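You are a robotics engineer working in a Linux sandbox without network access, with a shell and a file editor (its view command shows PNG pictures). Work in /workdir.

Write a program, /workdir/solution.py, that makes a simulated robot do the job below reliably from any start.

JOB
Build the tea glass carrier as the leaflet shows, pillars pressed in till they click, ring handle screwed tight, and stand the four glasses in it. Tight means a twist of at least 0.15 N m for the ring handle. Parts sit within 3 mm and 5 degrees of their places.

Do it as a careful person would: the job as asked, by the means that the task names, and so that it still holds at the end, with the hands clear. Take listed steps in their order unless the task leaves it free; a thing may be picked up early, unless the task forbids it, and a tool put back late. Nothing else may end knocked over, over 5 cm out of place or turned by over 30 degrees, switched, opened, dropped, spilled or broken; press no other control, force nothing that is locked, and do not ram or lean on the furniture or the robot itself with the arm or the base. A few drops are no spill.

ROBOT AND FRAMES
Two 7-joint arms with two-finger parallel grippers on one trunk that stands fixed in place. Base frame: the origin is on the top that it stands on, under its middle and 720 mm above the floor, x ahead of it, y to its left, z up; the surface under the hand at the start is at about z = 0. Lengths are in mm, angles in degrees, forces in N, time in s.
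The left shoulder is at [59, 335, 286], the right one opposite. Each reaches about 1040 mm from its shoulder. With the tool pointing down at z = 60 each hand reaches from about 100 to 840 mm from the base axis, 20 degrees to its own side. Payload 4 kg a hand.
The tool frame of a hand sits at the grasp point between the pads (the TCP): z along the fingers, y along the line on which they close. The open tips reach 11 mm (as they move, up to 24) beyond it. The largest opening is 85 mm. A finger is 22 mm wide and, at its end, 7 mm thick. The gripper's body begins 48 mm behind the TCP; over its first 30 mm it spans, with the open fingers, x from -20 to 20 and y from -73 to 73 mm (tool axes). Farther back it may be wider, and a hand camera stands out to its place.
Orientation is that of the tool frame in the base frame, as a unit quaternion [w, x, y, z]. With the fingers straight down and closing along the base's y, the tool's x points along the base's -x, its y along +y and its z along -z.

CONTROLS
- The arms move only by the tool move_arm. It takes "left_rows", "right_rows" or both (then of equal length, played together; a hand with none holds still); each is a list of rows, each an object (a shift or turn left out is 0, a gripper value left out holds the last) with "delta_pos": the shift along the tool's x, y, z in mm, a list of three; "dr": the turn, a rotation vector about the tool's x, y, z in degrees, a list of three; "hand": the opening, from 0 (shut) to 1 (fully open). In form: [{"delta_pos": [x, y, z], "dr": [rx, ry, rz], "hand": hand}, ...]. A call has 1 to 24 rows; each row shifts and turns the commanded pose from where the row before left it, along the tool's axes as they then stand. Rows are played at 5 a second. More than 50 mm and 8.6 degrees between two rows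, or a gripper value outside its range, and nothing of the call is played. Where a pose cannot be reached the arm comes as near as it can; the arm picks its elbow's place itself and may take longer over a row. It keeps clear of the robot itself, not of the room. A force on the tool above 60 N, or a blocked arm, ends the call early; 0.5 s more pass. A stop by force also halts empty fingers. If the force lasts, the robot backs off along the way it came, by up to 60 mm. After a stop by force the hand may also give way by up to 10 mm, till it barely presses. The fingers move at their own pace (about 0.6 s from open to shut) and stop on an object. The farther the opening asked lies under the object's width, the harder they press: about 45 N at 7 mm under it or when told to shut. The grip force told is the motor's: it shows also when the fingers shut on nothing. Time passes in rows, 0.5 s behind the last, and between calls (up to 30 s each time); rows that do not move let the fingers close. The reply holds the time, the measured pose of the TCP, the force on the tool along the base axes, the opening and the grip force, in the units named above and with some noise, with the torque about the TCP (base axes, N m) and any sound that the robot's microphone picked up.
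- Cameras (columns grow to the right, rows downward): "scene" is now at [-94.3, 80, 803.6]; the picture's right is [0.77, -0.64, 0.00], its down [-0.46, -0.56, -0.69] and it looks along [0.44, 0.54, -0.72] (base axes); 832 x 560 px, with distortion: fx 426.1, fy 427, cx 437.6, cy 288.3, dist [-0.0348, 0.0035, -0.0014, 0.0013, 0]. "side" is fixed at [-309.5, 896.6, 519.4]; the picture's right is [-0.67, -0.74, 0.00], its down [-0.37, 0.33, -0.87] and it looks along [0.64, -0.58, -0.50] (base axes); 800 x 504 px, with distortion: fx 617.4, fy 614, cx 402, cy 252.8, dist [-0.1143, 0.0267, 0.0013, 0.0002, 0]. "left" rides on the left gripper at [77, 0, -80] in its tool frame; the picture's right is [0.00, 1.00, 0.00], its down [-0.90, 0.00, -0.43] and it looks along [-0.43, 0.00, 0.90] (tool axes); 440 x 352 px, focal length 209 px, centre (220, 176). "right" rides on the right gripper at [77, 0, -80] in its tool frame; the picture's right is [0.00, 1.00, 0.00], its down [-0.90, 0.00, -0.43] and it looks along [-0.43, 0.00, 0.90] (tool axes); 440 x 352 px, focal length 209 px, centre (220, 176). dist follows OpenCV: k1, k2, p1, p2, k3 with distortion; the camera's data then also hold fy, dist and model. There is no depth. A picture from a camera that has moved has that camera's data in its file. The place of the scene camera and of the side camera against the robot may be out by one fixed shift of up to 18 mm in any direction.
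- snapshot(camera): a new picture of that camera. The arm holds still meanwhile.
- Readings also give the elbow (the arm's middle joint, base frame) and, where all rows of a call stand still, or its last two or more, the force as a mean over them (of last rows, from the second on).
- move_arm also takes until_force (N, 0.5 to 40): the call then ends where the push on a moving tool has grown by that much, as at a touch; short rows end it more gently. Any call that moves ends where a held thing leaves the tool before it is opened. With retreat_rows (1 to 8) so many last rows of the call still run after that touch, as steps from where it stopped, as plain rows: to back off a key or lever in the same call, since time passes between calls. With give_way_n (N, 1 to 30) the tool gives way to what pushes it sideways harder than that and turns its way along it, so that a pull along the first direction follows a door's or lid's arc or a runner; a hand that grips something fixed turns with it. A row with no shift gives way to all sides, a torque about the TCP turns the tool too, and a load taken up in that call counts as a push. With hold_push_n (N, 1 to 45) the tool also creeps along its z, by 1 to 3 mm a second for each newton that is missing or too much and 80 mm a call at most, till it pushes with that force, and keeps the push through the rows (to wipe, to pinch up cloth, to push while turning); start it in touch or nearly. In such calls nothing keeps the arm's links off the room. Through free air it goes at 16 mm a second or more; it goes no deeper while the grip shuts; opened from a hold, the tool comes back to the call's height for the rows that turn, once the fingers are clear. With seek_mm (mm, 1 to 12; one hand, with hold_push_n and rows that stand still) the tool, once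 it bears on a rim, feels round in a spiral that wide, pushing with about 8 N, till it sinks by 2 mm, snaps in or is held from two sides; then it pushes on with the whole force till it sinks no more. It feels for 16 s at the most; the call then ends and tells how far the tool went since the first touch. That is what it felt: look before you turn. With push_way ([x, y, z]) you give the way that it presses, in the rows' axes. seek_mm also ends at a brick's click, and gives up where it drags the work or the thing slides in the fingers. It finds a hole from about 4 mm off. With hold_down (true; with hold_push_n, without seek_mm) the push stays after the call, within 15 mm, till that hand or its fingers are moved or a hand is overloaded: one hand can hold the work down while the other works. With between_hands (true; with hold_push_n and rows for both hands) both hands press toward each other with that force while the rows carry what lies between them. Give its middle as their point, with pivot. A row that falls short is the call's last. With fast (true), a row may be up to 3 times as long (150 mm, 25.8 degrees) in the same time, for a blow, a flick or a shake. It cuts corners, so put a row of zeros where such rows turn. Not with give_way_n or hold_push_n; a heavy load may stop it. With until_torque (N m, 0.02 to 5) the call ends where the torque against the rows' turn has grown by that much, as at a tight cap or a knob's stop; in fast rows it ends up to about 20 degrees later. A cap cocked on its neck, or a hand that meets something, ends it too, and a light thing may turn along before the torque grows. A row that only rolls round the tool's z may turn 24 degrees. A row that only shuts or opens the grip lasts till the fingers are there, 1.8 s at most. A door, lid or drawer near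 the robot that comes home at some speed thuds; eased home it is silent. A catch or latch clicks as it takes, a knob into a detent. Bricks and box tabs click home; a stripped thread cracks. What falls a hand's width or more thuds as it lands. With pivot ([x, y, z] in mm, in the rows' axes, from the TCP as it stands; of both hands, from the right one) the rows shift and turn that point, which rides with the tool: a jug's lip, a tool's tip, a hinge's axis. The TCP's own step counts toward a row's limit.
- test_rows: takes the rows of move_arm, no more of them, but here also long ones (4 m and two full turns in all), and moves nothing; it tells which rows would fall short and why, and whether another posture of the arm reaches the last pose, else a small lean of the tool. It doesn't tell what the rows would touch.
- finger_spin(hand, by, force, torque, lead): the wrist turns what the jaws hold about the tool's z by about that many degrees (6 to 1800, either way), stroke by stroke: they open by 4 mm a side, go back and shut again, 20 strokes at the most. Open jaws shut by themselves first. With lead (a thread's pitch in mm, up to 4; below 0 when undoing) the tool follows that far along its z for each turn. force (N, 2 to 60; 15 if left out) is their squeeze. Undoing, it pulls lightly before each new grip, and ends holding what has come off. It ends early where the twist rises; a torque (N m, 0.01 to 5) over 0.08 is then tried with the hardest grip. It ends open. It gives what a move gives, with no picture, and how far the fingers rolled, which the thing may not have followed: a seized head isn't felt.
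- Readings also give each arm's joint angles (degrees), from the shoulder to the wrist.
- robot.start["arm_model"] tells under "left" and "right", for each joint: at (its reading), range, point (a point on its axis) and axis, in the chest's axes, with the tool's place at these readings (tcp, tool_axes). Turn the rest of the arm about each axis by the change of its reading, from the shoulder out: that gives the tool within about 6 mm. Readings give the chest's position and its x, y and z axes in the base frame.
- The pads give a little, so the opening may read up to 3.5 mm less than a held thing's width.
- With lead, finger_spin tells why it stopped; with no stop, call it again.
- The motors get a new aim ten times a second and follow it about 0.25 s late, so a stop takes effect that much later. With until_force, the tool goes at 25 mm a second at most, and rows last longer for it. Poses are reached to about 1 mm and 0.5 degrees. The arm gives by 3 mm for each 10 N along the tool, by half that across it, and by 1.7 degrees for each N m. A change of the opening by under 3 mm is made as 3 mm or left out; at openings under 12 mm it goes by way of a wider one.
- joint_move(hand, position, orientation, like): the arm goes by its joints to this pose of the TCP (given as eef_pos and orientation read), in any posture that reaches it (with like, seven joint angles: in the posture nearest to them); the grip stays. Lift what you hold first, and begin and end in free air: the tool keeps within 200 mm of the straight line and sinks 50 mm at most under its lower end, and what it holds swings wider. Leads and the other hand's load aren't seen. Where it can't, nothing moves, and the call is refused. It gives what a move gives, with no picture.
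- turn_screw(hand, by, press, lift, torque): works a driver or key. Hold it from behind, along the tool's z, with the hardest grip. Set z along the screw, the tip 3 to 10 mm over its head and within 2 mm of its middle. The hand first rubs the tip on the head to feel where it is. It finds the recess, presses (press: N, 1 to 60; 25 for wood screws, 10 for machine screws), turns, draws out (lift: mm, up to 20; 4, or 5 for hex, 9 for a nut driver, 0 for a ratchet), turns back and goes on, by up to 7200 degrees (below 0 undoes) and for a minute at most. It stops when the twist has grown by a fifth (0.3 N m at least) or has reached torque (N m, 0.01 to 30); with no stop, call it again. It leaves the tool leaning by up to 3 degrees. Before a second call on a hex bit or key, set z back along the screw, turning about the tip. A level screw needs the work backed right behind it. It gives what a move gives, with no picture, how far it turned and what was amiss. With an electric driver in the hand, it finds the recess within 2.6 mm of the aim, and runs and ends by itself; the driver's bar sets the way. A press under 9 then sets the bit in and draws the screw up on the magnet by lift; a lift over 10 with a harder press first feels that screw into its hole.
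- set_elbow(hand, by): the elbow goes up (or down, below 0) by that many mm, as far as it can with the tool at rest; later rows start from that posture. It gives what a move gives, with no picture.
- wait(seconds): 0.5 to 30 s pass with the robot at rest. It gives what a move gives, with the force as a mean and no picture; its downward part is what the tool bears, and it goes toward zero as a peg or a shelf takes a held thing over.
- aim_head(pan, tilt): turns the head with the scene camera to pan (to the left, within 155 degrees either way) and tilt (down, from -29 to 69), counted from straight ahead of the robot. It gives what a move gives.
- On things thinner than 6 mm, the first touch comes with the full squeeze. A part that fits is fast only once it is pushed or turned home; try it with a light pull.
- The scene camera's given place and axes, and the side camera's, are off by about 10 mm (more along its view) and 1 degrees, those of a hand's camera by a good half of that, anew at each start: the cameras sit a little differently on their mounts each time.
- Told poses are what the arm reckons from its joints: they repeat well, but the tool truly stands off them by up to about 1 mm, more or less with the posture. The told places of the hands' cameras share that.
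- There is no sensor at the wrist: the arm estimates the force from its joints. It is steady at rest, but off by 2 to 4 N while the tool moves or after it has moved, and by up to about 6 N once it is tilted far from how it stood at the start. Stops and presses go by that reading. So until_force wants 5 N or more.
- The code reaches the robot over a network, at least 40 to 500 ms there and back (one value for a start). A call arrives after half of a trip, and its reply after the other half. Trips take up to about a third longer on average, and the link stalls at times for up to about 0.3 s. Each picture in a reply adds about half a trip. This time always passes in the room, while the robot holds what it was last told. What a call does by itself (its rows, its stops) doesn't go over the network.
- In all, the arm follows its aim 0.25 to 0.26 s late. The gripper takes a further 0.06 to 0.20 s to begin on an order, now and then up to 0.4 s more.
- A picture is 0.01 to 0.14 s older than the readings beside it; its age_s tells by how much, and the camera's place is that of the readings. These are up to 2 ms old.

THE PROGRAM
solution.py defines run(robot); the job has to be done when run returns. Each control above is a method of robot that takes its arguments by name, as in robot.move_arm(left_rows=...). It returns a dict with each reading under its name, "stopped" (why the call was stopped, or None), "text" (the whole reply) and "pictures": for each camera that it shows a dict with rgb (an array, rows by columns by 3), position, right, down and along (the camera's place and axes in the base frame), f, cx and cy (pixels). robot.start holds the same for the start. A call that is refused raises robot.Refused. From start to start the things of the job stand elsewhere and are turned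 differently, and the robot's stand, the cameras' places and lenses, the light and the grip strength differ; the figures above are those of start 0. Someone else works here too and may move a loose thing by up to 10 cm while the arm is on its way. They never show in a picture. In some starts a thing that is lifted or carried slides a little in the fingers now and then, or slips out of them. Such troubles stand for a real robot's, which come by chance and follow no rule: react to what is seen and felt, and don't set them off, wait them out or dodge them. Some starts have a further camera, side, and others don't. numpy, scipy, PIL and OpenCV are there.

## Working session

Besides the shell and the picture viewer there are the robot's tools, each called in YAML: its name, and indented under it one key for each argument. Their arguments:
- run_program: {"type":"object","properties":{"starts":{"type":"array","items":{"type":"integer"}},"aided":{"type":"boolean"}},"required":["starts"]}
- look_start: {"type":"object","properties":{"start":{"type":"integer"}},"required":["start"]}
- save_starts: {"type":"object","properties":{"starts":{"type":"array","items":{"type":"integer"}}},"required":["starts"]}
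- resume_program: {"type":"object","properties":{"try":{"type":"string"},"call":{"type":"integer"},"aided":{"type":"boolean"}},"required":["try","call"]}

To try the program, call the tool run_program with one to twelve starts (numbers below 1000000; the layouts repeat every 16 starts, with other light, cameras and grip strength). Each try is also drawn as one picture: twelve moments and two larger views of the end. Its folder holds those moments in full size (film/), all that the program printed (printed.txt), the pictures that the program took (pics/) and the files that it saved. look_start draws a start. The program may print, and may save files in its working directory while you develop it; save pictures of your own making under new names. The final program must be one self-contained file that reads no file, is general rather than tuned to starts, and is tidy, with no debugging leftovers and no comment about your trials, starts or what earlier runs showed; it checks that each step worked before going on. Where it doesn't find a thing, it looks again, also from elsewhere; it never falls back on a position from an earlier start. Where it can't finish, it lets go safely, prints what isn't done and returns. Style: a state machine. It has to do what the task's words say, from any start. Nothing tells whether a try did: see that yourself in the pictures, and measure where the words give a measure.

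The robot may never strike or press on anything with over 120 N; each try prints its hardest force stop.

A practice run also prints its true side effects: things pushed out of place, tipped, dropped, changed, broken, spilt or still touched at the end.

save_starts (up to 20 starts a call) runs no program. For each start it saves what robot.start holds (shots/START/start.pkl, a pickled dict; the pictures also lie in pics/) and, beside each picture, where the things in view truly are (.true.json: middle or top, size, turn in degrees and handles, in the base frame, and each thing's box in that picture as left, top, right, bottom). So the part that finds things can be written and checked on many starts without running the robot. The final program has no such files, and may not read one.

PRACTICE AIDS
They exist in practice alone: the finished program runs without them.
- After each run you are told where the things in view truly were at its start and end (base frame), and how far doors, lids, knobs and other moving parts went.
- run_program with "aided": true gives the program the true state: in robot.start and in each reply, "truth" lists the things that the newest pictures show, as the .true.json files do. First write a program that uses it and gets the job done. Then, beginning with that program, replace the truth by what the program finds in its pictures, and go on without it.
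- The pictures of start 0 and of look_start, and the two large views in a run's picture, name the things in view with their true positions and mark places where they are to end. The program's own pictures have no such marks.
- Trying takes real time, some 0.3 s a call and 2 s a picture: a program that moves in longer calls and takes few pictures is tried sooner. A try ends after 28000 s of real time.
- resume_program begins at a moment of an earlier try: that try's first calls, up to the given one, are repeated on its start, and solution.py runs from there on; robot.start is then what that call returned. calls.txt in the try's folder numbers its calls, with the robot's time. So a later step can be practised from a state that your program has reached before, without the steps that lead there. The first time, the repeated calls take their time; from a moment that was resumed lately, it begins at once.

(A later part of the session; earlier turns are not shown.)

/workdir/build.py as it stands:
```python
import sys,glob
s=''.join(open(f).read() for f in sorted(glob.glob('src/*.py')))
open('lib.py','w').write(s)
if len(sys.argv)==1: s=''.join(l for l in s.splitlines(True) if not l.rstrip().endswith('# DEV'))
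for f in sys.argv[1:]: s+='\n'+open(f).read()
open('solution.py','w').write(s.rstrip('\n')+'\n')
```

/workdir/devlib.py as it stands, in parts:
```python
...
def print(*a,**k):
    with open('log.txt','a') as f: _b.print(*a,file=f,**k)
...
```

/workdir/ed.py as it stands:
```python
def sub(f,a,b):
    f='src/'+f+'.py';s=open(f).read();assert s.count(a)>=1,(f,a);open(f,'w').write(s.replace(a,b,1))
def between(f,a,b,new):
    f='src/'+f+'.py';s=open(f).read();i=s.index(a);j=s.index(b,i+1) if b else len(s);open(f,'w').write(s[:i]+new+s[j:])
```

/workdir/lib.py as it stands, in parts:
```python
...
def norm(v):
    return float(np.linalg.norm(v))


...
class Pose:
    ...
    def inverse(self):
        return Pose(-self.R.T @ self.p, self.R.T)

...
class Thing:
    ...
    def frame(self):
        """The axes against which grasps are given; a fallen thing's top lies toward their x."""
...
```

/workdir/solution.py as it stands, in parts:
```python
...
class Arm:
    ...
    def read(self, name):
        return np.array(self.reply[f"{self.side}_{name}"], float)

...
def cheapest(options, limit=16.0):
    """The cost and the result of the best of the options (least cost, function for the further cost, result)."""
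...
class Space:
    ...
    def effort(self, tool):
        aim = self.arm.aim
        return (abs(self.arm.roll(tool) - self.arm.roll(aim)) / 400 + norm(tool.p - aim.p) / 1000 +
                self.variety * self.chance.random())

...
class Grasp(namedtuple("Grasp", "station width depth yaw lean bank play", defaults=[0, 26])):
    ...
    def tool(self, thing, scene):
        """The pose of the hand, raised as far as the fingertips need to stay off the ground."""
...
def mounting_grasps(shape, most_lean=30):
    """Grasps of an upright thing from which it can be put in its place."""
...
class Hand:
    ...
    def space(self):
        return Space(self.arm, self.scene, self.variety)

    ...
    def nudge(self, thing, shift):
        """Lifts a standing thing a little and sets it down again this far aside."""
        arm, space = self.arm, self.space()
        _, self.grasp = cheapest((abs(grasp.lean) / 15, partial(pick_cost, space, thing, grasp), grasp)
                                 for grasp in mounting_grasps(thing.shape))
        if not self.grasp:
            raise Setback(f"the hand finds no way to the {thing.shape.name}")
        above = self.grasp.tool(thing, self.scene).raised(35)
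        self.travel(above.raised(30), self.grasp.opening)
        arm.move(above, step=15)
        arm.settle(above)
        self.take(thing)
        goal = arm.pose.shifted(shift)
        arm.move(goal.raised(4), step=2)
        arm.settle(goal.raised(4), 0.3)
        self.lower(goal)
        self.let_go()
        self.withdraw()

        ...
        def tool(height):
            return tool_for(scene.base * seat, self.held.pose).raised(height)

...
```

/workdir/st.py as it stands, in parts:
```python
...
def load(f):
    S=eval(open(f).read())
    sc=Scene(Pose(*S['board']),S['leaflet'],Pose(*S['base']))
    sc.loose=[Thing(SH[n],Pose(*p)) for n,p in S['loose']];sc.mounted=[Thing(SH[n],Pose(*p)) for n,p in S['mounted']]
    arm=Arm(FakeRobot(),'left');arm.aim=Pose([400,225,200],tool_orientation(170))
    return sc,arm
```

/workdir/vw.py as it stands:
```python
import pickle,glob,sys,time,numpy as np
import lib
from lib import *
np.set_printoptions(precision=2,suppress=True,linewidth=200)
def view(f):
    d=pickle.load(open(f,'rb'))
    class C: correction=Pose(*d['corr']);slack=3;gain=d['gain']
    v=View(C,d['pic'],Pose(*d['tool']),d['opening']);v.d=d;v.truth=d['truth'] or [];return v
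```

```bash
cd /workdir; grep -a -E "Setback|HEARD|UNW|Not done|is built|BUG" runs/029*/log.txt | cut -c1-200; for r in runs/029*; do echo $r; sed -n '/== inspect/,$p' $r/log.txt | grep -a -E "^off seat|== centre|gripped|^lower" | cut -c1-110 | sed 's/off seat \[[^]]*\]//' | awk '/== centre/{print; next} {printf "%s | ", $0} END{print ""}' | cut -c1-330; done
```

```text
runs/029_start209/log.txt:Setback: the move was stopped (stopped in row 4 (left hand): the held thing left the tool; the commanded pose is now the measured one).
runs/029_start209/log.txt:UNWIND [135.7 -39.3 119.7  91.3  23.6  92.6  99.5]
runs/029_start209/log.txt:UNWOUND [23.8  0.8  4.8 87.   0.  92.3  1.3] [362.6 223.8 409.3]
runs/029_start209/log.txt:UNWIND [ 126.8   16.    78.8  133.3   31.6   38.8 -133.8]
runs/029_start209/log.txt:UNWOUND [36.3  0.5 17.2 87.3  0.2 92.3  1.3] [362.8 223.7 409. ]
runs/029_start209/log.txt:UNWIND [ 126.8   15.    78.1  134.1   34.1   38.4 -136.5]
runs/029_start209/log.txt:UNWOUND [38.6  0.6 19.7 87.3 -0.1 92.3  1.1] [363.2 223.1 408.8]
runs/029_start209/log.txt:The carrier is built and the four glasses stand in it.
runs/029_start219/log.txt:UNWIND [ -87.    10.7 -137.6  135.2   38.9   40.2  -17.5]
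runs/029_start219/log.txt:UNWOUND [ 11.5  -1.8 -19.4  89.5  -0.5  92.    2.4] [313.  171.1 408.8]
runs/029_start219/log.txt:UNWIND [-125.1  -32.2 -140.6   93.9  -14.4   69.1   46.8]
runs/029_start219/log.txt:UNWOUND [  5.4  -1.7 -25.   89.2  -0.7  92.4   2.8] [312.4 172.8 409.1]
runs/029_start219/log.txt:UNWIND [-127.9  -30.7 -145.7   94.5  -11.3   67.6   43.3]
runs/029_start219/log.txt:UNWOUND [  4.1  -1.9 -25.8  89.5  -1.   92.1   3.2] [312.5 173.4 409.1]
runs/029_start219/log.txt:The carrier is built and the four glasses stand in it.
runs/029_start222/log.txt:The carrier is built and the four glasses stand in it.
runs/029_start236/log.txt:UNWIND [148.3 -23.2 117.6 103.2  22.2  67.1  52.1]
runs/029_start236/log.txt:UNWOUND [37.   0.6 18.5 87.3 -0.4 92.2  1.6] [363.4 223.8 408.6]
runs/029_start236/log.txt:The carrier is built and the four glasses stand in it.
runs/029_start237/log.txt:Setback: the move was stopped (stopped in row 4 (left hand): the held thing left the tool; the commanded pose is now the measured one).
runs/029_start237/log.txt:UNWIND [ 52.7   5.5 127.3 134.5 -26.2  73.4 148.3]
runs/029_start237/log.txt:UNWOUND [21.2 -1.4 -9.7 89.2 -0.4 92.2  1.8] [316.7 171.6 408.6]
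runs/029_start237/log.txt:The carrier is built and the four glasses stand in it.
runs/029_start238/log.txt:Setback: the move was stopped (stopped in row 3 (left hand): the held thing left the tool; the commanded pose is now the measured one).
runs/029_start238/log.txt:Setback: the move was stopped (stopped in row 13 (left hand): the held thing left the tool; the commanded pose is now the measured one).
runs/029_start238/log.txt:The carrier is built and the four glasses stand in it.
runs/029_start209
 [ 0.55 -0.08  0.  ] sup 0.61 |  [ 0.2  -0.18  0.  ] sup 0.83 |  [-1.46  2.18  0.  ] sup 0.54 |  [ 0.51 -0.9   0.  ] sup 0.83 | == centre 998.5
gripped 53.3 21.6 [1.5 1.7 0.6] [ 0.3  -0.01  0.25] | lower [ 0.31 -0.14 -0.1 ] [0.6 2.6 6. ] None [] |  [0.22 0.04 0.  ] sup 0.59 |  [ 0.1  -0.16  0.  ] sup 0.80 |  [ 0.46 -0.88  0.  ] sup 0.80 |  [ 0.11 -0.08  0.  ] sup 0.58 | == centre 1053.8
gripped 53.3 21.6 [-0.1  0.9  0.3] [0.19 0.03 0.29] | lower [ 0.17 -0.17  0.  ] [0.5 2.3 1.1] stopped in row 2 (left hand): the force on the tool changed by as much |  [0.39 0.06 0.  ] sup 0.56 |  [ 0.12 -0.03  0.  ] sup 0.83 |  [ 0.3  -0.04  0.  ] sup 0.57 |  [-0.27  0.09  0.  ] sup 0.80 | 
runs/029_start219
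 [ 0.58 -0.05  0.  ] sup 0.63 |  [ 0.13 -0.6   0.  ] sup 0.58 |  [ 0.08 -1.78  0.  ] sup 0.78 |  [-0.55 -1.14  0.  ] sup 0.81 | == centre 1016.4
gripped 51.6 30.8 [ 1.6 -1.2 -1.1] [-0.21  0.6   0.32] | lower [-0.19 -0.38  0.1 ] [ 0.1 -1.7 -0.7] stopped in row 2 (left hand): the force on the tool changed by as m |  [0.59 0.42 0.  ] sup 0.64 |  [-0.   -0.09  0.  ] sup 0.56 |  [-0.69 -0.73  0.  ] sup 0.82 |  [-0.46  0.27  0.  ] sup 0.77 | == centre 1071.6
gripped 53.1 39.1 [ 0.3 -1.6  0.6] [0.27 0.28 0.38] | lower [ 0.22  0.36 -0.1 ] [-0.1 -0.3  0.5] stopped in row 2 (left hand): the force on the tool changed by as m |  [ 0.15 -0.45  0.  ] sup 0.54 |  [-0.23 -0.69  0.  ] sup 0.53 |  [-0.82 -0.3   0.  ] sup 0.67 |  [-0.79 -0.61  0.  ] sup 0.75 | == centre 1134.9
gripped 53.6 39.4 [ 0.7 -1.4 -0.2] [ 0.16 -0.42  0.17] | lower [ 0.62 -0.62 -0.2 ] [ 0.9 -1.1  0.5] stopped in row 2 (left hand): the force on the tool changed by as m |  [0.85 0.06 0.  ] sup 0.64 |  [ 0.17 -0.23  0.  ] sup 0.55 |  [-0.49  0.05  0.  ] sup 0.83 |  [0.32 0.18 0.  ] sup 0.85 | == centre 1186.7
gripped 53.6 38.9 [ 0.5 -0.7  1.4] [-0.78 -0.47  0.44] | lower [ 0.15  0.37 -0.3 ] [ 0.6 -0.2  5.3] None [] |  [ 0.2  -0.54  0.  ] sup 0.52 |  [-0.37 -0.38  0.  ] sup 0.74 |  [ 0.27 -0.34  0.  ] sup 0.78 |  [-0.35  0.56  0.  ] sup 0.58 | == centre 1246.0
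gripped 53.6 38.8 [-0.2 -1.8  0.1] [-0.31  0.75 -0.37] | lower [-0.45  0.45  0.2 ] [ 0.4 -0.7  0.6] stopped in row 2 (left hand): the force on the tool changed by as m |  [ 0.24 -0.36  0.  ] sup 0.59 |  [-0.45  0.08  0.  ] sup 0.81 |  [0.31 0.08 0.  ] sup 0.84 |  [-0.53  0.48  0.  ] sup 0.66 | == centre 1298.9
gripped 53.6 39.1 [ 0.3 -0.3  0.1] [-0.83  0.05  0.64] | lower [0.27 0.27 0.  ] [ 0.9 -1.5  3.3] None [] |  [ 0.3  -0.44  0.  ] sup 0.55 |  [-0.4  -0.29  0.  ] sup 0.77 |  [ 0.33 -0.19  0.  ] sup 0.81 |  [0.24 0.06 0.  ] sup 0.65 | 
runs/029_start222
 [-0.55 -0.25  0.  ] sup 0.72 |  [-0.43  0.35  0.  ] sup 0.81 |  [-1.19  0.    0.  ] sup 0.63 |  [-1.51  0.3   0.  ] sup 0.65 | == centre 898.0
gripped 53.1 21.6 [-0.4  0.7  1.2] [ 0.9  -0.16  0.59] | lower [ 0.69  0.39 -0.1 ] [-1.5 -1.   2.9] None [] |  [-0.43 -0.31  0.  ] sup 0.72 |  [-0.33  0.32  0.  ] sup 0.78 |  [-1.13 -0.02  0.  ] sup 0.62 |  [0.65 0.4  0.  ] sup 0.64 | == centre 946.5
gripped 52.5 16.0 [ 2.1 -1.1  0.1] [ 0.54 -0.42  1.13] | lower [ 0.37 -0.02  0.1 ] [ 2.  -0.4 -1. ] stopped in row 2 (left hand): the force on the tool changed by as m |  [-0.39 -0.4   0.  ] sup 0.71 |  [-0.3   0.26  0.  ] sup 0.78 |  [0.71 0.41 0.  ] sup 0.62 |  [ 0.54 -0.1   0.  ] sup 0.60 | == centre 990.9
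gripped 53.1 21.8 [-0.1 -0.9 -1.3] [-0.6   0.28 -0.11] | lower [0.71 0.52 0.1 ] [-0.1 -1.1 -0.4] stopped in row 2 (left hand): the force on the tool changed by as much |  [-0.56 -0.43  0.  ] sup 0.75 |  [-0.5   0.26  0.  ] sup 0.81 |  [ 0.28 -0.13  0.  ] sup 0.65 |  [0.3  0.44 0.  ] sup 0.66 | == centre 1039.3
gripped 51.7 16.7 [ 0.2 -0.6 -2. ] [-0.14  0.15  0.03] | lower [ 0.64 -0.33 -0.4 ] [-0.3 -2.2  2. ] None [] |  [-0.48  0.33  0.  ] sup 0.77 |  [ 0.39 -0.17  0.  ] sup 0.62 |  [0.28 0.51 0.  ] sup 0.64 |  [0.4  0.13 0.  ] sup 0.72 | 
runs/029_start236
 [ 0.53 -0.04  0.  ] sup 0.63 |  [-1.32 -0.22  0.  ] sup 0.86 |  [-1.02 -1.4   0.  ] sup 0.67 |  [-1.33  0.11  0.  ] sup 0.87 | == centre 932.5
gripped 51.5 18.3 [ 0.2  1.6 -0.4] [ 0.5  -0.01  0.5 ] | lower [0.57 0.2  0.2 ] [-2.7  4.6  2.5] None [] |  [0.53 0.01 0.  ] sup 0.66 |  [-1.22 -0.2   0.  ] sup 0.89 |  [-1.39  0.14  0.  ] sup 0.89 |  [-1.24 -0.93  0.  ] sup 0.72 | == centre 979.1
gripped 51.5 19.2 [-0.5  1.5 -0.7] [ 0.05 -0.17  0.1 ] | lower [-0.04 -0.12 -0.1 ] [-1.2  3.8  0. ] stopped in row 2 (left hand): the force on the tool changed by as m |  [0.67 0.02 0.  ] sup 0.65 |  [-1.24 -0.12  0.  ] sup 0.86 |  [-1.36  0.14  0.  ] sup 0.85 |  [ 0.27 -0.11  0.  ] sup 0.73 | == centre 1041.2
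gripped 53.2 18.5 [-0.2  0.9 -1.5] [0.04 0.27 0.23] | lower [ 0.54 -0.56  0.3 ] [-0.4  0.7  1.9] stopped in row 2 (left hand): the force on the tool changed by as m |  [ 0.62 -0.01  0.  ] sup 0.63 |  [-1.23 -0.15  0.  ] sup 0.90 |  [0.23 0.   0.  ] sup 0.75 |  [ 0.01 -0.44  0.  ] sup 0.88 | == centre 1097.0
gripped 52.0 18.5 [-0.1  0.3 -0.7] [-0.41  0.69  0.07] | lower [-0.13  0.25 -0.  ] [-0.1  1.   0.8] stopped in row 2 (left hand): the force on the tool changed by as m |  [0.56 0.15 0.  ] sup 0.68 |  [ 0.23 -0.01  0.  ] sup 0.78 |  [-0.04 -0.36  0.  ] sup 0.88 |  [-0.5   0.25  0.  ] sup 0.86 | 
runs/029_start237
 [0.59 0.45 0.  ] sup 0.63 |  [ 0.42 -0.09  0.  ] sup 0.54 |  [-0.16 -0.66  0.  ] sup 0.77 |  [-0.03 -1.52  0.  ] sup 0.74 | == centre 944.2
gripped 51.7 19.1 [ 0.1 -0.2  1.1] [ 0.38  0.5  -0.22] | lower [ 0.55  0.08 -0.1 ] [ 0.1 -0.6  2.1] stopped in row 2 (left hand): the force on the tool changed by as m |  [0.77 0.29 0.  ] sup 0.66 |  [ 0.49 -0.2   0.  ] sup 0.55 |  [-0.02 -0.68  0.  ] sup 0.81 |  [-0.56 -1.19  0.  ] sup 0.74 | == centre 996.4
gripped 51.7 19.2 [ 0.5 -0.1  1.4] [-0.12 -0.61 -0.32] | lower [-0.59 -0.52 -0.1 ] [-0.4  0.6  2.7] stopped in row 2 (left hand): the force on the tool changed by as m |  [0.66 0.56 0.  ] sup 0.62 |  [0.68 0.07 0.  ] sup 0.50 |  [ 0.06 -0.71  0.  ] sup 0.79 |  [-0.75 -0.03  0.  ] sup 0.74 | == centre 1053.1
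gripped 52.7 26.6 [0.1 1.8 1.5] [-0.18 -0.35  0.19] | lower [-0.27  0.69 -0.2 ] [-1.1  2.3  4.4] None [] |  [0.45 0.01 0.  ] sup 0.54 |  [ 0.06 -0.67  0.  ] sup 0.76 |  [-0.79 -0.12  0.  ] sup 0.77 |  [-0.18  0.91  0.  ] sup 0.67 | == centre 1099.2
gripped 52.7 28.2 [-0.4  1.4  2.3] [-0.22 -0.46  0.79] | lower [ 0.68 -0.2  -0.  ] [0.5 1.6 1.4] stopped in row 2 (left hand): the force on the tool changed by as much |  [0.58 0.04 0.  ] sup 0.53 |  [ 0.01 -0.75  0.  ] sup 0.74 |  [-0.7  -0.14  0.  ] sup 0.73 |  [0.79 0.14 0.  ] sup 0.64 | == centre 1145.4
gripped 52.7 28.5 [0.2 1.7 2.4] [-0.1   0.19 -0.01] | lower [ 0.19  0.18 -0.1 ] [-1.8  1.5  6.3] None [] |  [ 0.45 -0.08  0.  ] sup 0.56 |  [-0.13 -0.75  0.  ] sup 0.77 |  [-0.82 -0.1   0.  ] sup 0.77 |  [0.32 0.15 0.  ] sup 0.66 | == centre 1188.4
gripped 51.7 19.0 [-0.1 -0.1  1.2] [-0.04  0.13  0.21] | lower [ 0.49  0.35 -0.  ] [ 0.3 -0.4  2.9] stopped in row 2 (left hand): the force on the tool changed by as m |  [ 0.58 -0.05  0.  ] sup 0.54 |  [ 0.15 -0.6   0.  ] sup 0.77 |  [0.39 0.26 0.  ] sup 0.64 |  [0.37 0.55 0.  ] sup 0.79 | == centre 1243.9
gripped 51.7 19.6 [0.8 0.3 0.4] [-0.75 -0.24  0.32] | lower [-0.06 -0.23  0.  ] [-0.6  0.5  1.2] stopped in row 2 (left hand): the force on the tool changed by as m |  [ 0.58 -0.    0.  ] sup 0.54 |  [ 0.03 -0.69  0.  ] sup 0.74 |  [0.36 0.27 0.  ] sup 0.63 |  [-0.29 -0.52  0.  ] sup 0.79 | == centre 1300.2
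gripped 52.1 19.7 [0.8 1.5 1.2] [-0.13  0.19 -0.17] | lower [ 0.86 -1.18  0.2 ] [0.6 0.9 1.1] stopped in row 2 (left hand): the force on the tool changed by as much |  [ 0.53 -0.15  0.  ] sup 0.57 |  [0.51 0.19 0.  ] sup 0.64 |  [-0.35 -0.79  0.  ] sup 0.75 |  [ 0.84 -0.64  0.  ] sup 0.76 | 
runs/029_start238
 [-0.81  0.3   0.  ] sup 0.80 |  [-0.66 -0.53  0.  ] sup 0.82 |  [ 1.8  -1.27  0.  ] sup 0.64 |  [-0.35 -0.03  0.  ] sup 0.72 | == centre 1135.5
gripped 53.1 27.8 [ 0.9 -1.5 -1.4] [-0.06  0.89 -0.54] | lower [ 0.81  0.36 -0.1 ] [ 0.  -1.8  5.2] None [] |  [-0.87  0.19  0.  ] sup 0.80 |  [-0.64 -0.65  0.  ] sup 0.85 |  [-0.33 -0.04  0.  ] sup 0.72 |  [0.44 0.72 0.  ] sup 0.62 | == centre 1175.3
gripped 52.0 20.6 [ 0.3 -1.5 -1.1] [ 0.06 -0.08  0.23] | lower [ 1.27 -0.46  0.1 ] [ 0.5 -0.6 -0.9] stopped in row 2 (left hand): the force on the tool changed by as m |  [-0.84  0.45  0.  ] sup 0.76 |  [-0.47 -0.02  0.  ] sup 0.72 |  [0.44 0.7  0.  ] sup 0.64 |  [ 0.78 -0.73  0.  ] sup 0.82 | == centre 1226.0
gripped 52.0 21.2 [0.2 0.5 0.1] [ 0.27 -0.51  0.23] | lower [ 0.19  0.67 -0.1 ] [-1.  -0.6  1. ] stopped in row 2 (left hand): the force on the tool changed by as m |  [-0.87  0.27  0.  ] sup 0.78 |  [-0.31 -0.01  0.  ] sup 0.71 |  [0.48 0.81 0.  ] sup 0.65 |  [-0.04  0.57  0.  ] sup 0.83 | == centre 1278.4
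gripped 53.1 28.2 [ 1.  -0.9  2. ] [ 0.79 -0.79  0.37] | lower [-0.43 -0.38 -0.2 ] [-0.9 -0.3  3.9] None [] |  [-0.91  0.4   0.  ] sup 0.76 |  [-0.31  0.07  0.  ] sup 0.72 |  [0.05 0.61 0.  ] sup 0.81 |  [-0.21 -0.37  0.  ] sup 0.63 | == centre 1319.3
gripped 51.5 21.0 [ 0.  -0.7 -1.4] [-0.02 -0.42  0.53] | lower [-0.41  0.59 -0.2 ] [ 0.  -1.  -0.1] stopped in row 2 (left hand): the force on the tool changed by as m |  [-0.41  0.05  0.  ] sup 0.71 |  [-0.01  0.74  0.  ] sup 0.80 |  [-0.22 -0.43  0.  ] sup 0.62 |  [-0.47  0.57  0.  ] sup 0.72 | == centre 1363.2
gripped 52.0 21.7 [1.  0.1 0.3] [-0.09 -0.09  0.02] | lower [0.28 0.24 0.2 ] [0.  0.6 2. ] stopped in row 2 (left hand): the force on the tool changed by as much as |  [-0.45 -0.04  0.  ] sup 0.71 |  [-0.3  -0.46  0.  ] sup 0.64 |  [-0.65  0.47  0.  ] sup 0.78 |  [-0.27  0.42  0.  ] sup 0.84 | == centre 1410.6
gripped 51.5 20.8 [-0.2 -1.8 -1.1] [ 0.4  -0.04 -0.08] | lower [ 0.14  0.16 -0.1 ] [-1.1 -0.3  4.4] None [] |  [-0.31  0.02  0.  ] sup 0.73 |  [-0.16 -0.45  0.  ] sup 0.67 |  [-0.15  0.46  0.  ] sup 0.82 |  [-0.44  0.3   0.  ] sup 0.75 | 
```

```bash
cd /workdir; cat runs/029*/log.txt | grep -a -c "== centre"; python3 o38.py 029 | tail -3; python3 - <<'E'
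import pickle,glob,numpy as np
from o34 import frame
from lib import *
for r in sorted(glob.glob('runs/029*')):
    F=sorted(glob.glob(r+'/view*.pkl'));T=pickle.load(open(F[-1],'rb'))['truth'];C=frame(T)
    G=C.inverse()([t['centre'] for t in T if t['name']=='tea glass'])[:,:2]
    print(r,np.linalg.norm(G-40*np.sign(G),axis=1).round(1),[t.get('tilt') for t in T if t['name']=='tea glass'])
E
grep -a -B12 -A3 "UNWIND" runs/029_start209/log.txt | cut -c1-150 | tail -60
```

```text
31
1 24 (42.5, 25.5, (6, 4, 3, 3)) bias [0.07 0.1 ] sd [0.52 0.34] max 0.94 support 0.71 0.54
1 24 (42.5, 25.8, (6, 4, 3, 3)) bias [0.07 0.1 ] sd [0.52 0.34] max 0.94 support 0.71 0.54
1 24 (42.5, 26.1, (6, 4, 3, 3)) bias [0.07 0.1 ] sd [0.52 0.34] max 0.94 support 0.71 0.54
Setback: the move was stopped (stopped in row 4 (left hand): the held thing left the tool; the commanded pose is now the measured one).
== recover 147.3
== survey 152.6
board [342.26 224.12   9.  ] 0.2629467610352084 0.8706896551724138
base [429.32 224.54  29.08] 0.28 sup 1.00 n 152
base [429.92 224.34  29.11] 0.26 sup 0.97 n 608
seated? pillar 5 [1.03 1.59 0.84] tilt 1.4 score 0.01
seated? pillar 5 [0.5  1.66 1.3 ] tilt 1.1 score -0.02
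seated? pillar 5 [-1.8  -0.08  1.95] tilt 1.4 score 0.00
seated? pillar 5 [ 0.37 -1.79  2.21] tilt 1.4 score 0.00
elbow 81 668.8 [ 0.18  0.24 -0.79] [ 36.4 -24.7  30.5 133.3  13.   68.8  17.1]
elbow 229 683.0 [0.33 0.25 0.21] [ 43.6 -19.9 124.  124.7  -5.5  73.  110.5]
UNWIND [135.7 -39.3 119.7  91.3  23.6  92.6  99.5]
UNWOUND [23.8  0.8  4.8 87.   0.  92.3  1.3] [362.6 223.8 409.3]
plate [249.68 224.22  26.27] 1.1 0.93 [249.68 224.22  25.  ]
   plate [249.68 224.22  25.  ] 0 1.0
--
== centre 998.5
gripped 53.3 21.6 [1.5 1.7 0.6] [ 0.3  -0.01  0.25]
lower [ 0.31 -0.14 -0.1 ] [0.6 2.6 6. ] None []
== check 1019.3
base [429.2  223.45  77.15] 1.24 sup 1.00 n 28
seated? glass 1 [-0.2  -0.15 -0.98] tilt 0.4 score 0.73
rim 0.88
== choose 1022.1
== inspect 1022.1
board [342.84 223.44   8.99] 0.17290346767081835 1.0
base [428.77 223.45  77.15] 1.12 sup 1.00 n 28
elbow 92 689.1 [ 0.3 -0.1  0. ] [ 126.8   16.    78.8  133.3   31.6   38.8 -133.8]
UNWIND [ 126.8   16.    78.8  133.3   31.6   38.8 -133.8]
UNWOUND [36.3  0.5 17.2 87.3  0.2 92.3  1.3] [362.8 223.7 409. ]
base [429.68 223.56  77.15] 1.20 sup 1.00 n 94
seated? glass 4 [-0.03 -0.02  0.35] tilt 0.5 score 0.47
--
== centre 1053.8
gripped 53.3 21.6 [-0.1  0.9  0.3] [0.19 0.03 0.29]
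lower [ 0.17 -0.17  0.  ] [0.5 2.3 1.1] stopped in row 2 (left hand): the force on the tool changed by as much as was asked; the commanded pose now li
== check 1079.7
base [428.79 223.36  77.15] 1.26 sup 1.00 n 27
seated? glass 1 [ 0.23  0.31 -1.04] tilt 0.2 score 0.70
rim 0.85
== choose 1082.5
== inspect 1082.5
board [342.85 223.56   8.99] 0.15092675820830295 1.0
base [428.83 223.51  77.15] 1.18 sup 1.00 n 27
elbow 110 691.0 [ 0.3 -0.3  0.1] [ 126.8   15.    78.1  134.1   34.1   38.4 -136.5]
UNWIND [ 126.8   15.    78.1  134.1   34.1   38.4 -136.5]
UNWOUND [38.6  0.6 19.7 87.3 -0.1 92.3  1.1] [363.2 223.1 408.8]
base [429.74 223.54  77.14] 1.27 sup 1.00 n 95
seated? glass 4 [-0.03  0.04  0.14] tilt 0.6 score 0.48
```

View /workdir/runs/029_start238/film.png

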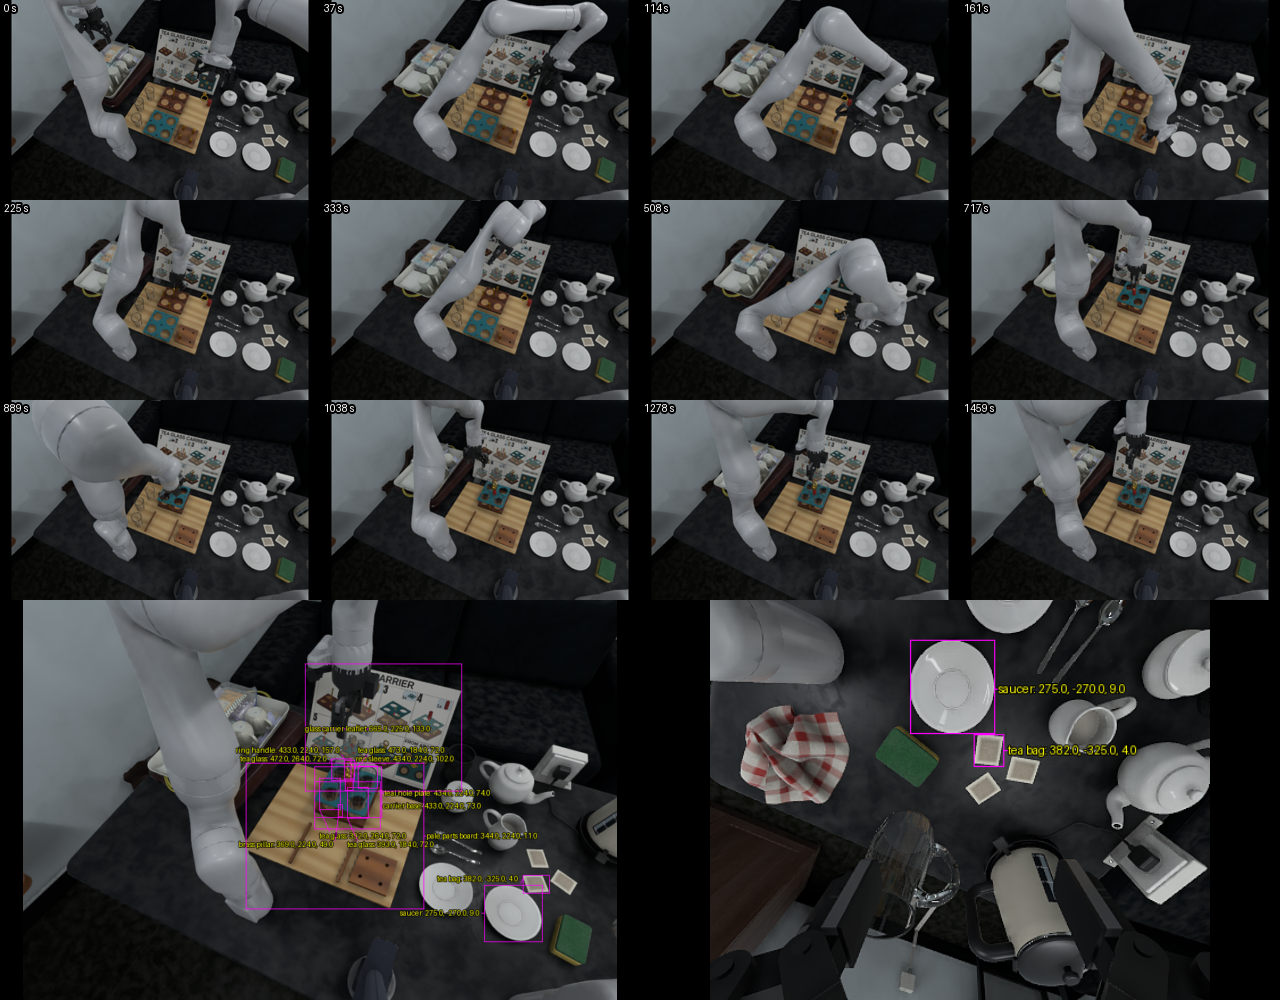

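```bash
cd /workdir; python3 - <<'E'
import pickle,glob,numpy as np,builtins
from o34 import frame
for r in sorted(glob.glob('runs/029*')):
    F=sorted(glob.glob(r+'/view*.pkl'));T=pickle.load(open(F[-1],'rb'))['truth'];C=frame(T)
    G=C.inverse()([t['centre'] for t in T if t['name']=='tea glass'])[:,:2]
    builtins.print(r,np.linalg.norm(G-40*np.sign(G),axis=1).round(1),[t.get('tilt') for t in T if t['name']=='tea glass'])
E
python3 build.py; awk 'length>120' solution.py; grep -n -E "DEV|open\(|pickle|truth" solution.py; wc -l solution.py; python3 -c "import ast;ast.parse(open('solution.py').read())"; python3 -m pyflakes solution.py 2>&1 | head; grep -n "print(" solution.py; grep -n "#" solution.py | grep -v "# ---"
```

```text
runs/029_start209 [0.6 0.6 0.8 0.6] [0, 0, 0, 0]
runs/029_start219 [0.6 0.6 0.8 0.6] [0, 0, 0, 0]
runs/029_start222 [1. 1. 0. 0.] [0, 0, 0, 0]
runs/029_start236 [0.9 0.8 0.7 0.2] [0, 0, 0, 0]
runs/029_start237 [1.6 0.4 0.5 1. ] [0, 0, 0, 0]
runs/029_start238 [0.7 0.5 0.2 0.5] [0, 0, 0, 0]
2017 solution.py
python3.13: No module named pyflakes
1712:                print(f"Setback: {trouble}.")
1728:            print("Not done: " + ", ".join(f"{left.count(name)} x {name}" for name in dict.fromkeys(left)) + ".")
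1730:            print("Not done: the carrier is built and filled, but a glass stands off the middle of its seat.")
1732:            print("The carrier is built and the four glasses stand in it.")
19:# The kit
23:RACK = ((-97.5, -145.5), (50.0, 50.0), 12.0)        # what is fixed on the board: middle, half size, height
26:TEA_THINGS = [((110.0, 355.0), (252.0, 80.0), 122.0), ((138.0, 385.0), (224.0, 80.0), 168.0),       # beside the board
30:SQUARE = 75.0                       # half the side of the base and of the plate
35:PIN_LENGTH, PLATE_LEVEL, SLEEVE_LEVEL = 9.0, 48.0, 98.0     # levels of their tops over the base
56:# Geometry
195:# Motion
389:# Pictures
399:        self.slack = 16             # pixels by which the fingers may be off their computed outline
530:# Shapes. An outline is an array of (point, direction along the edge, direction outward), in the
531:# shape's own frame and for an eye in that frame; the shape's measure falls going outward.
638:        self.tilts = tilts          # at rest, the likeliest group first
731:# Matching shapes to pictures
736:SURE_SCORE = 0.43           # of agreement(); under its least_score a shape is taken not to be there
814:LEVEL = (6, 6, 0.05, 0.05, 0.05, 4)         # spreads of a part that is known to rest flat at its height
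914:# What is known of the scene
920:        self.moves = 0              # how often the hand has set it down
950:        self.mounted = []           # things with their poses in the base's frame
994:        fixed = [ledges - 1.5 * UP,         # the fingertips may skim over these
1170:# Planning
1173:FINGERTIPS = slice(0, 4)            # rows of hand_boxes()
1175:FIRST_ROLL = -120.0                 # of the wrist, as the ring handle is set on the rod
1203:        self.variety = variety          # a random share of each rating, so that a retry goes another way
1391:                least += (leftmost - goal.p[1]) / SOCKET_OFFSET     # the cramped socket beside the glasses goes first
1429:# Skills of the working hand
1432:# How far above its seat a part first meets the carrier, and how far above it may rest once it is in.
1435:HOLD_DOWN = 22.0                    # the push, in N, that keeps the carrier from turning with the ring handle
1436:TIGHT = 0.45                        # the twist, in N m, that has to be read; the reading may be 0.3 too high
1440:    SIGHT = unit([-0.33, 0, 1])         # in the tool frame: toward the part of the picture above the fingers
1444:        self.held = None                # a thing with its pose in the tool frame
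1446:        self.firm_hold = None           # that pose, as it was when the thing last moved in the fingers
1447:        self.down_at_pick = None        # the way it hung then, in the tool frame
1659:                if shape is GLASS:      # its hole leaves it some play, so it is set down a second time, finely
1685:# The job, as a state machine: each state is a method that returns the next one
1689:SURVEY = [(110, -130), (-90, -130), (-150, 150), (-20, 150), (130, 150)]        # in the board's frame
1701:        self.views = []                 # pictures that still show the scene as it is
1702:        self.target = None              # the thing being worked on
1711:            except (Setback, ValueError, self.robot.Refused) as trouble:       # ValueError: a fit with nothing to go on
```

```bash
cd /workdir; python3 - <<'E'
from ed import *
sub('60_hand','''        _, self.grasp = cheapest((abs(grasp.lean) / 15, partial(pick_cost, space, thing, grasp), grasp)
                                 for grasp in mounting_grasps(thing.shape))
''','''        _, self.grasp = cheapest((abs(grasp.lean) / 15 + space.effort(grasp.tool(thing, self.scene)),
                                  partial(pick_cost, space, thing, grasp), grasp)
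                                 for grasp in mounting_grasps(thing.shape))
''')
E
python3 build.py; awk 'length>120' solution.py; cp solution.py final_b.py; rm -rf src_v7; cp -r src src_v7; python3 -c "import solution"; md5sum solution.py
```

```text
b770ef950149bd24ebbe8a65c4e675bb  solution.py
```

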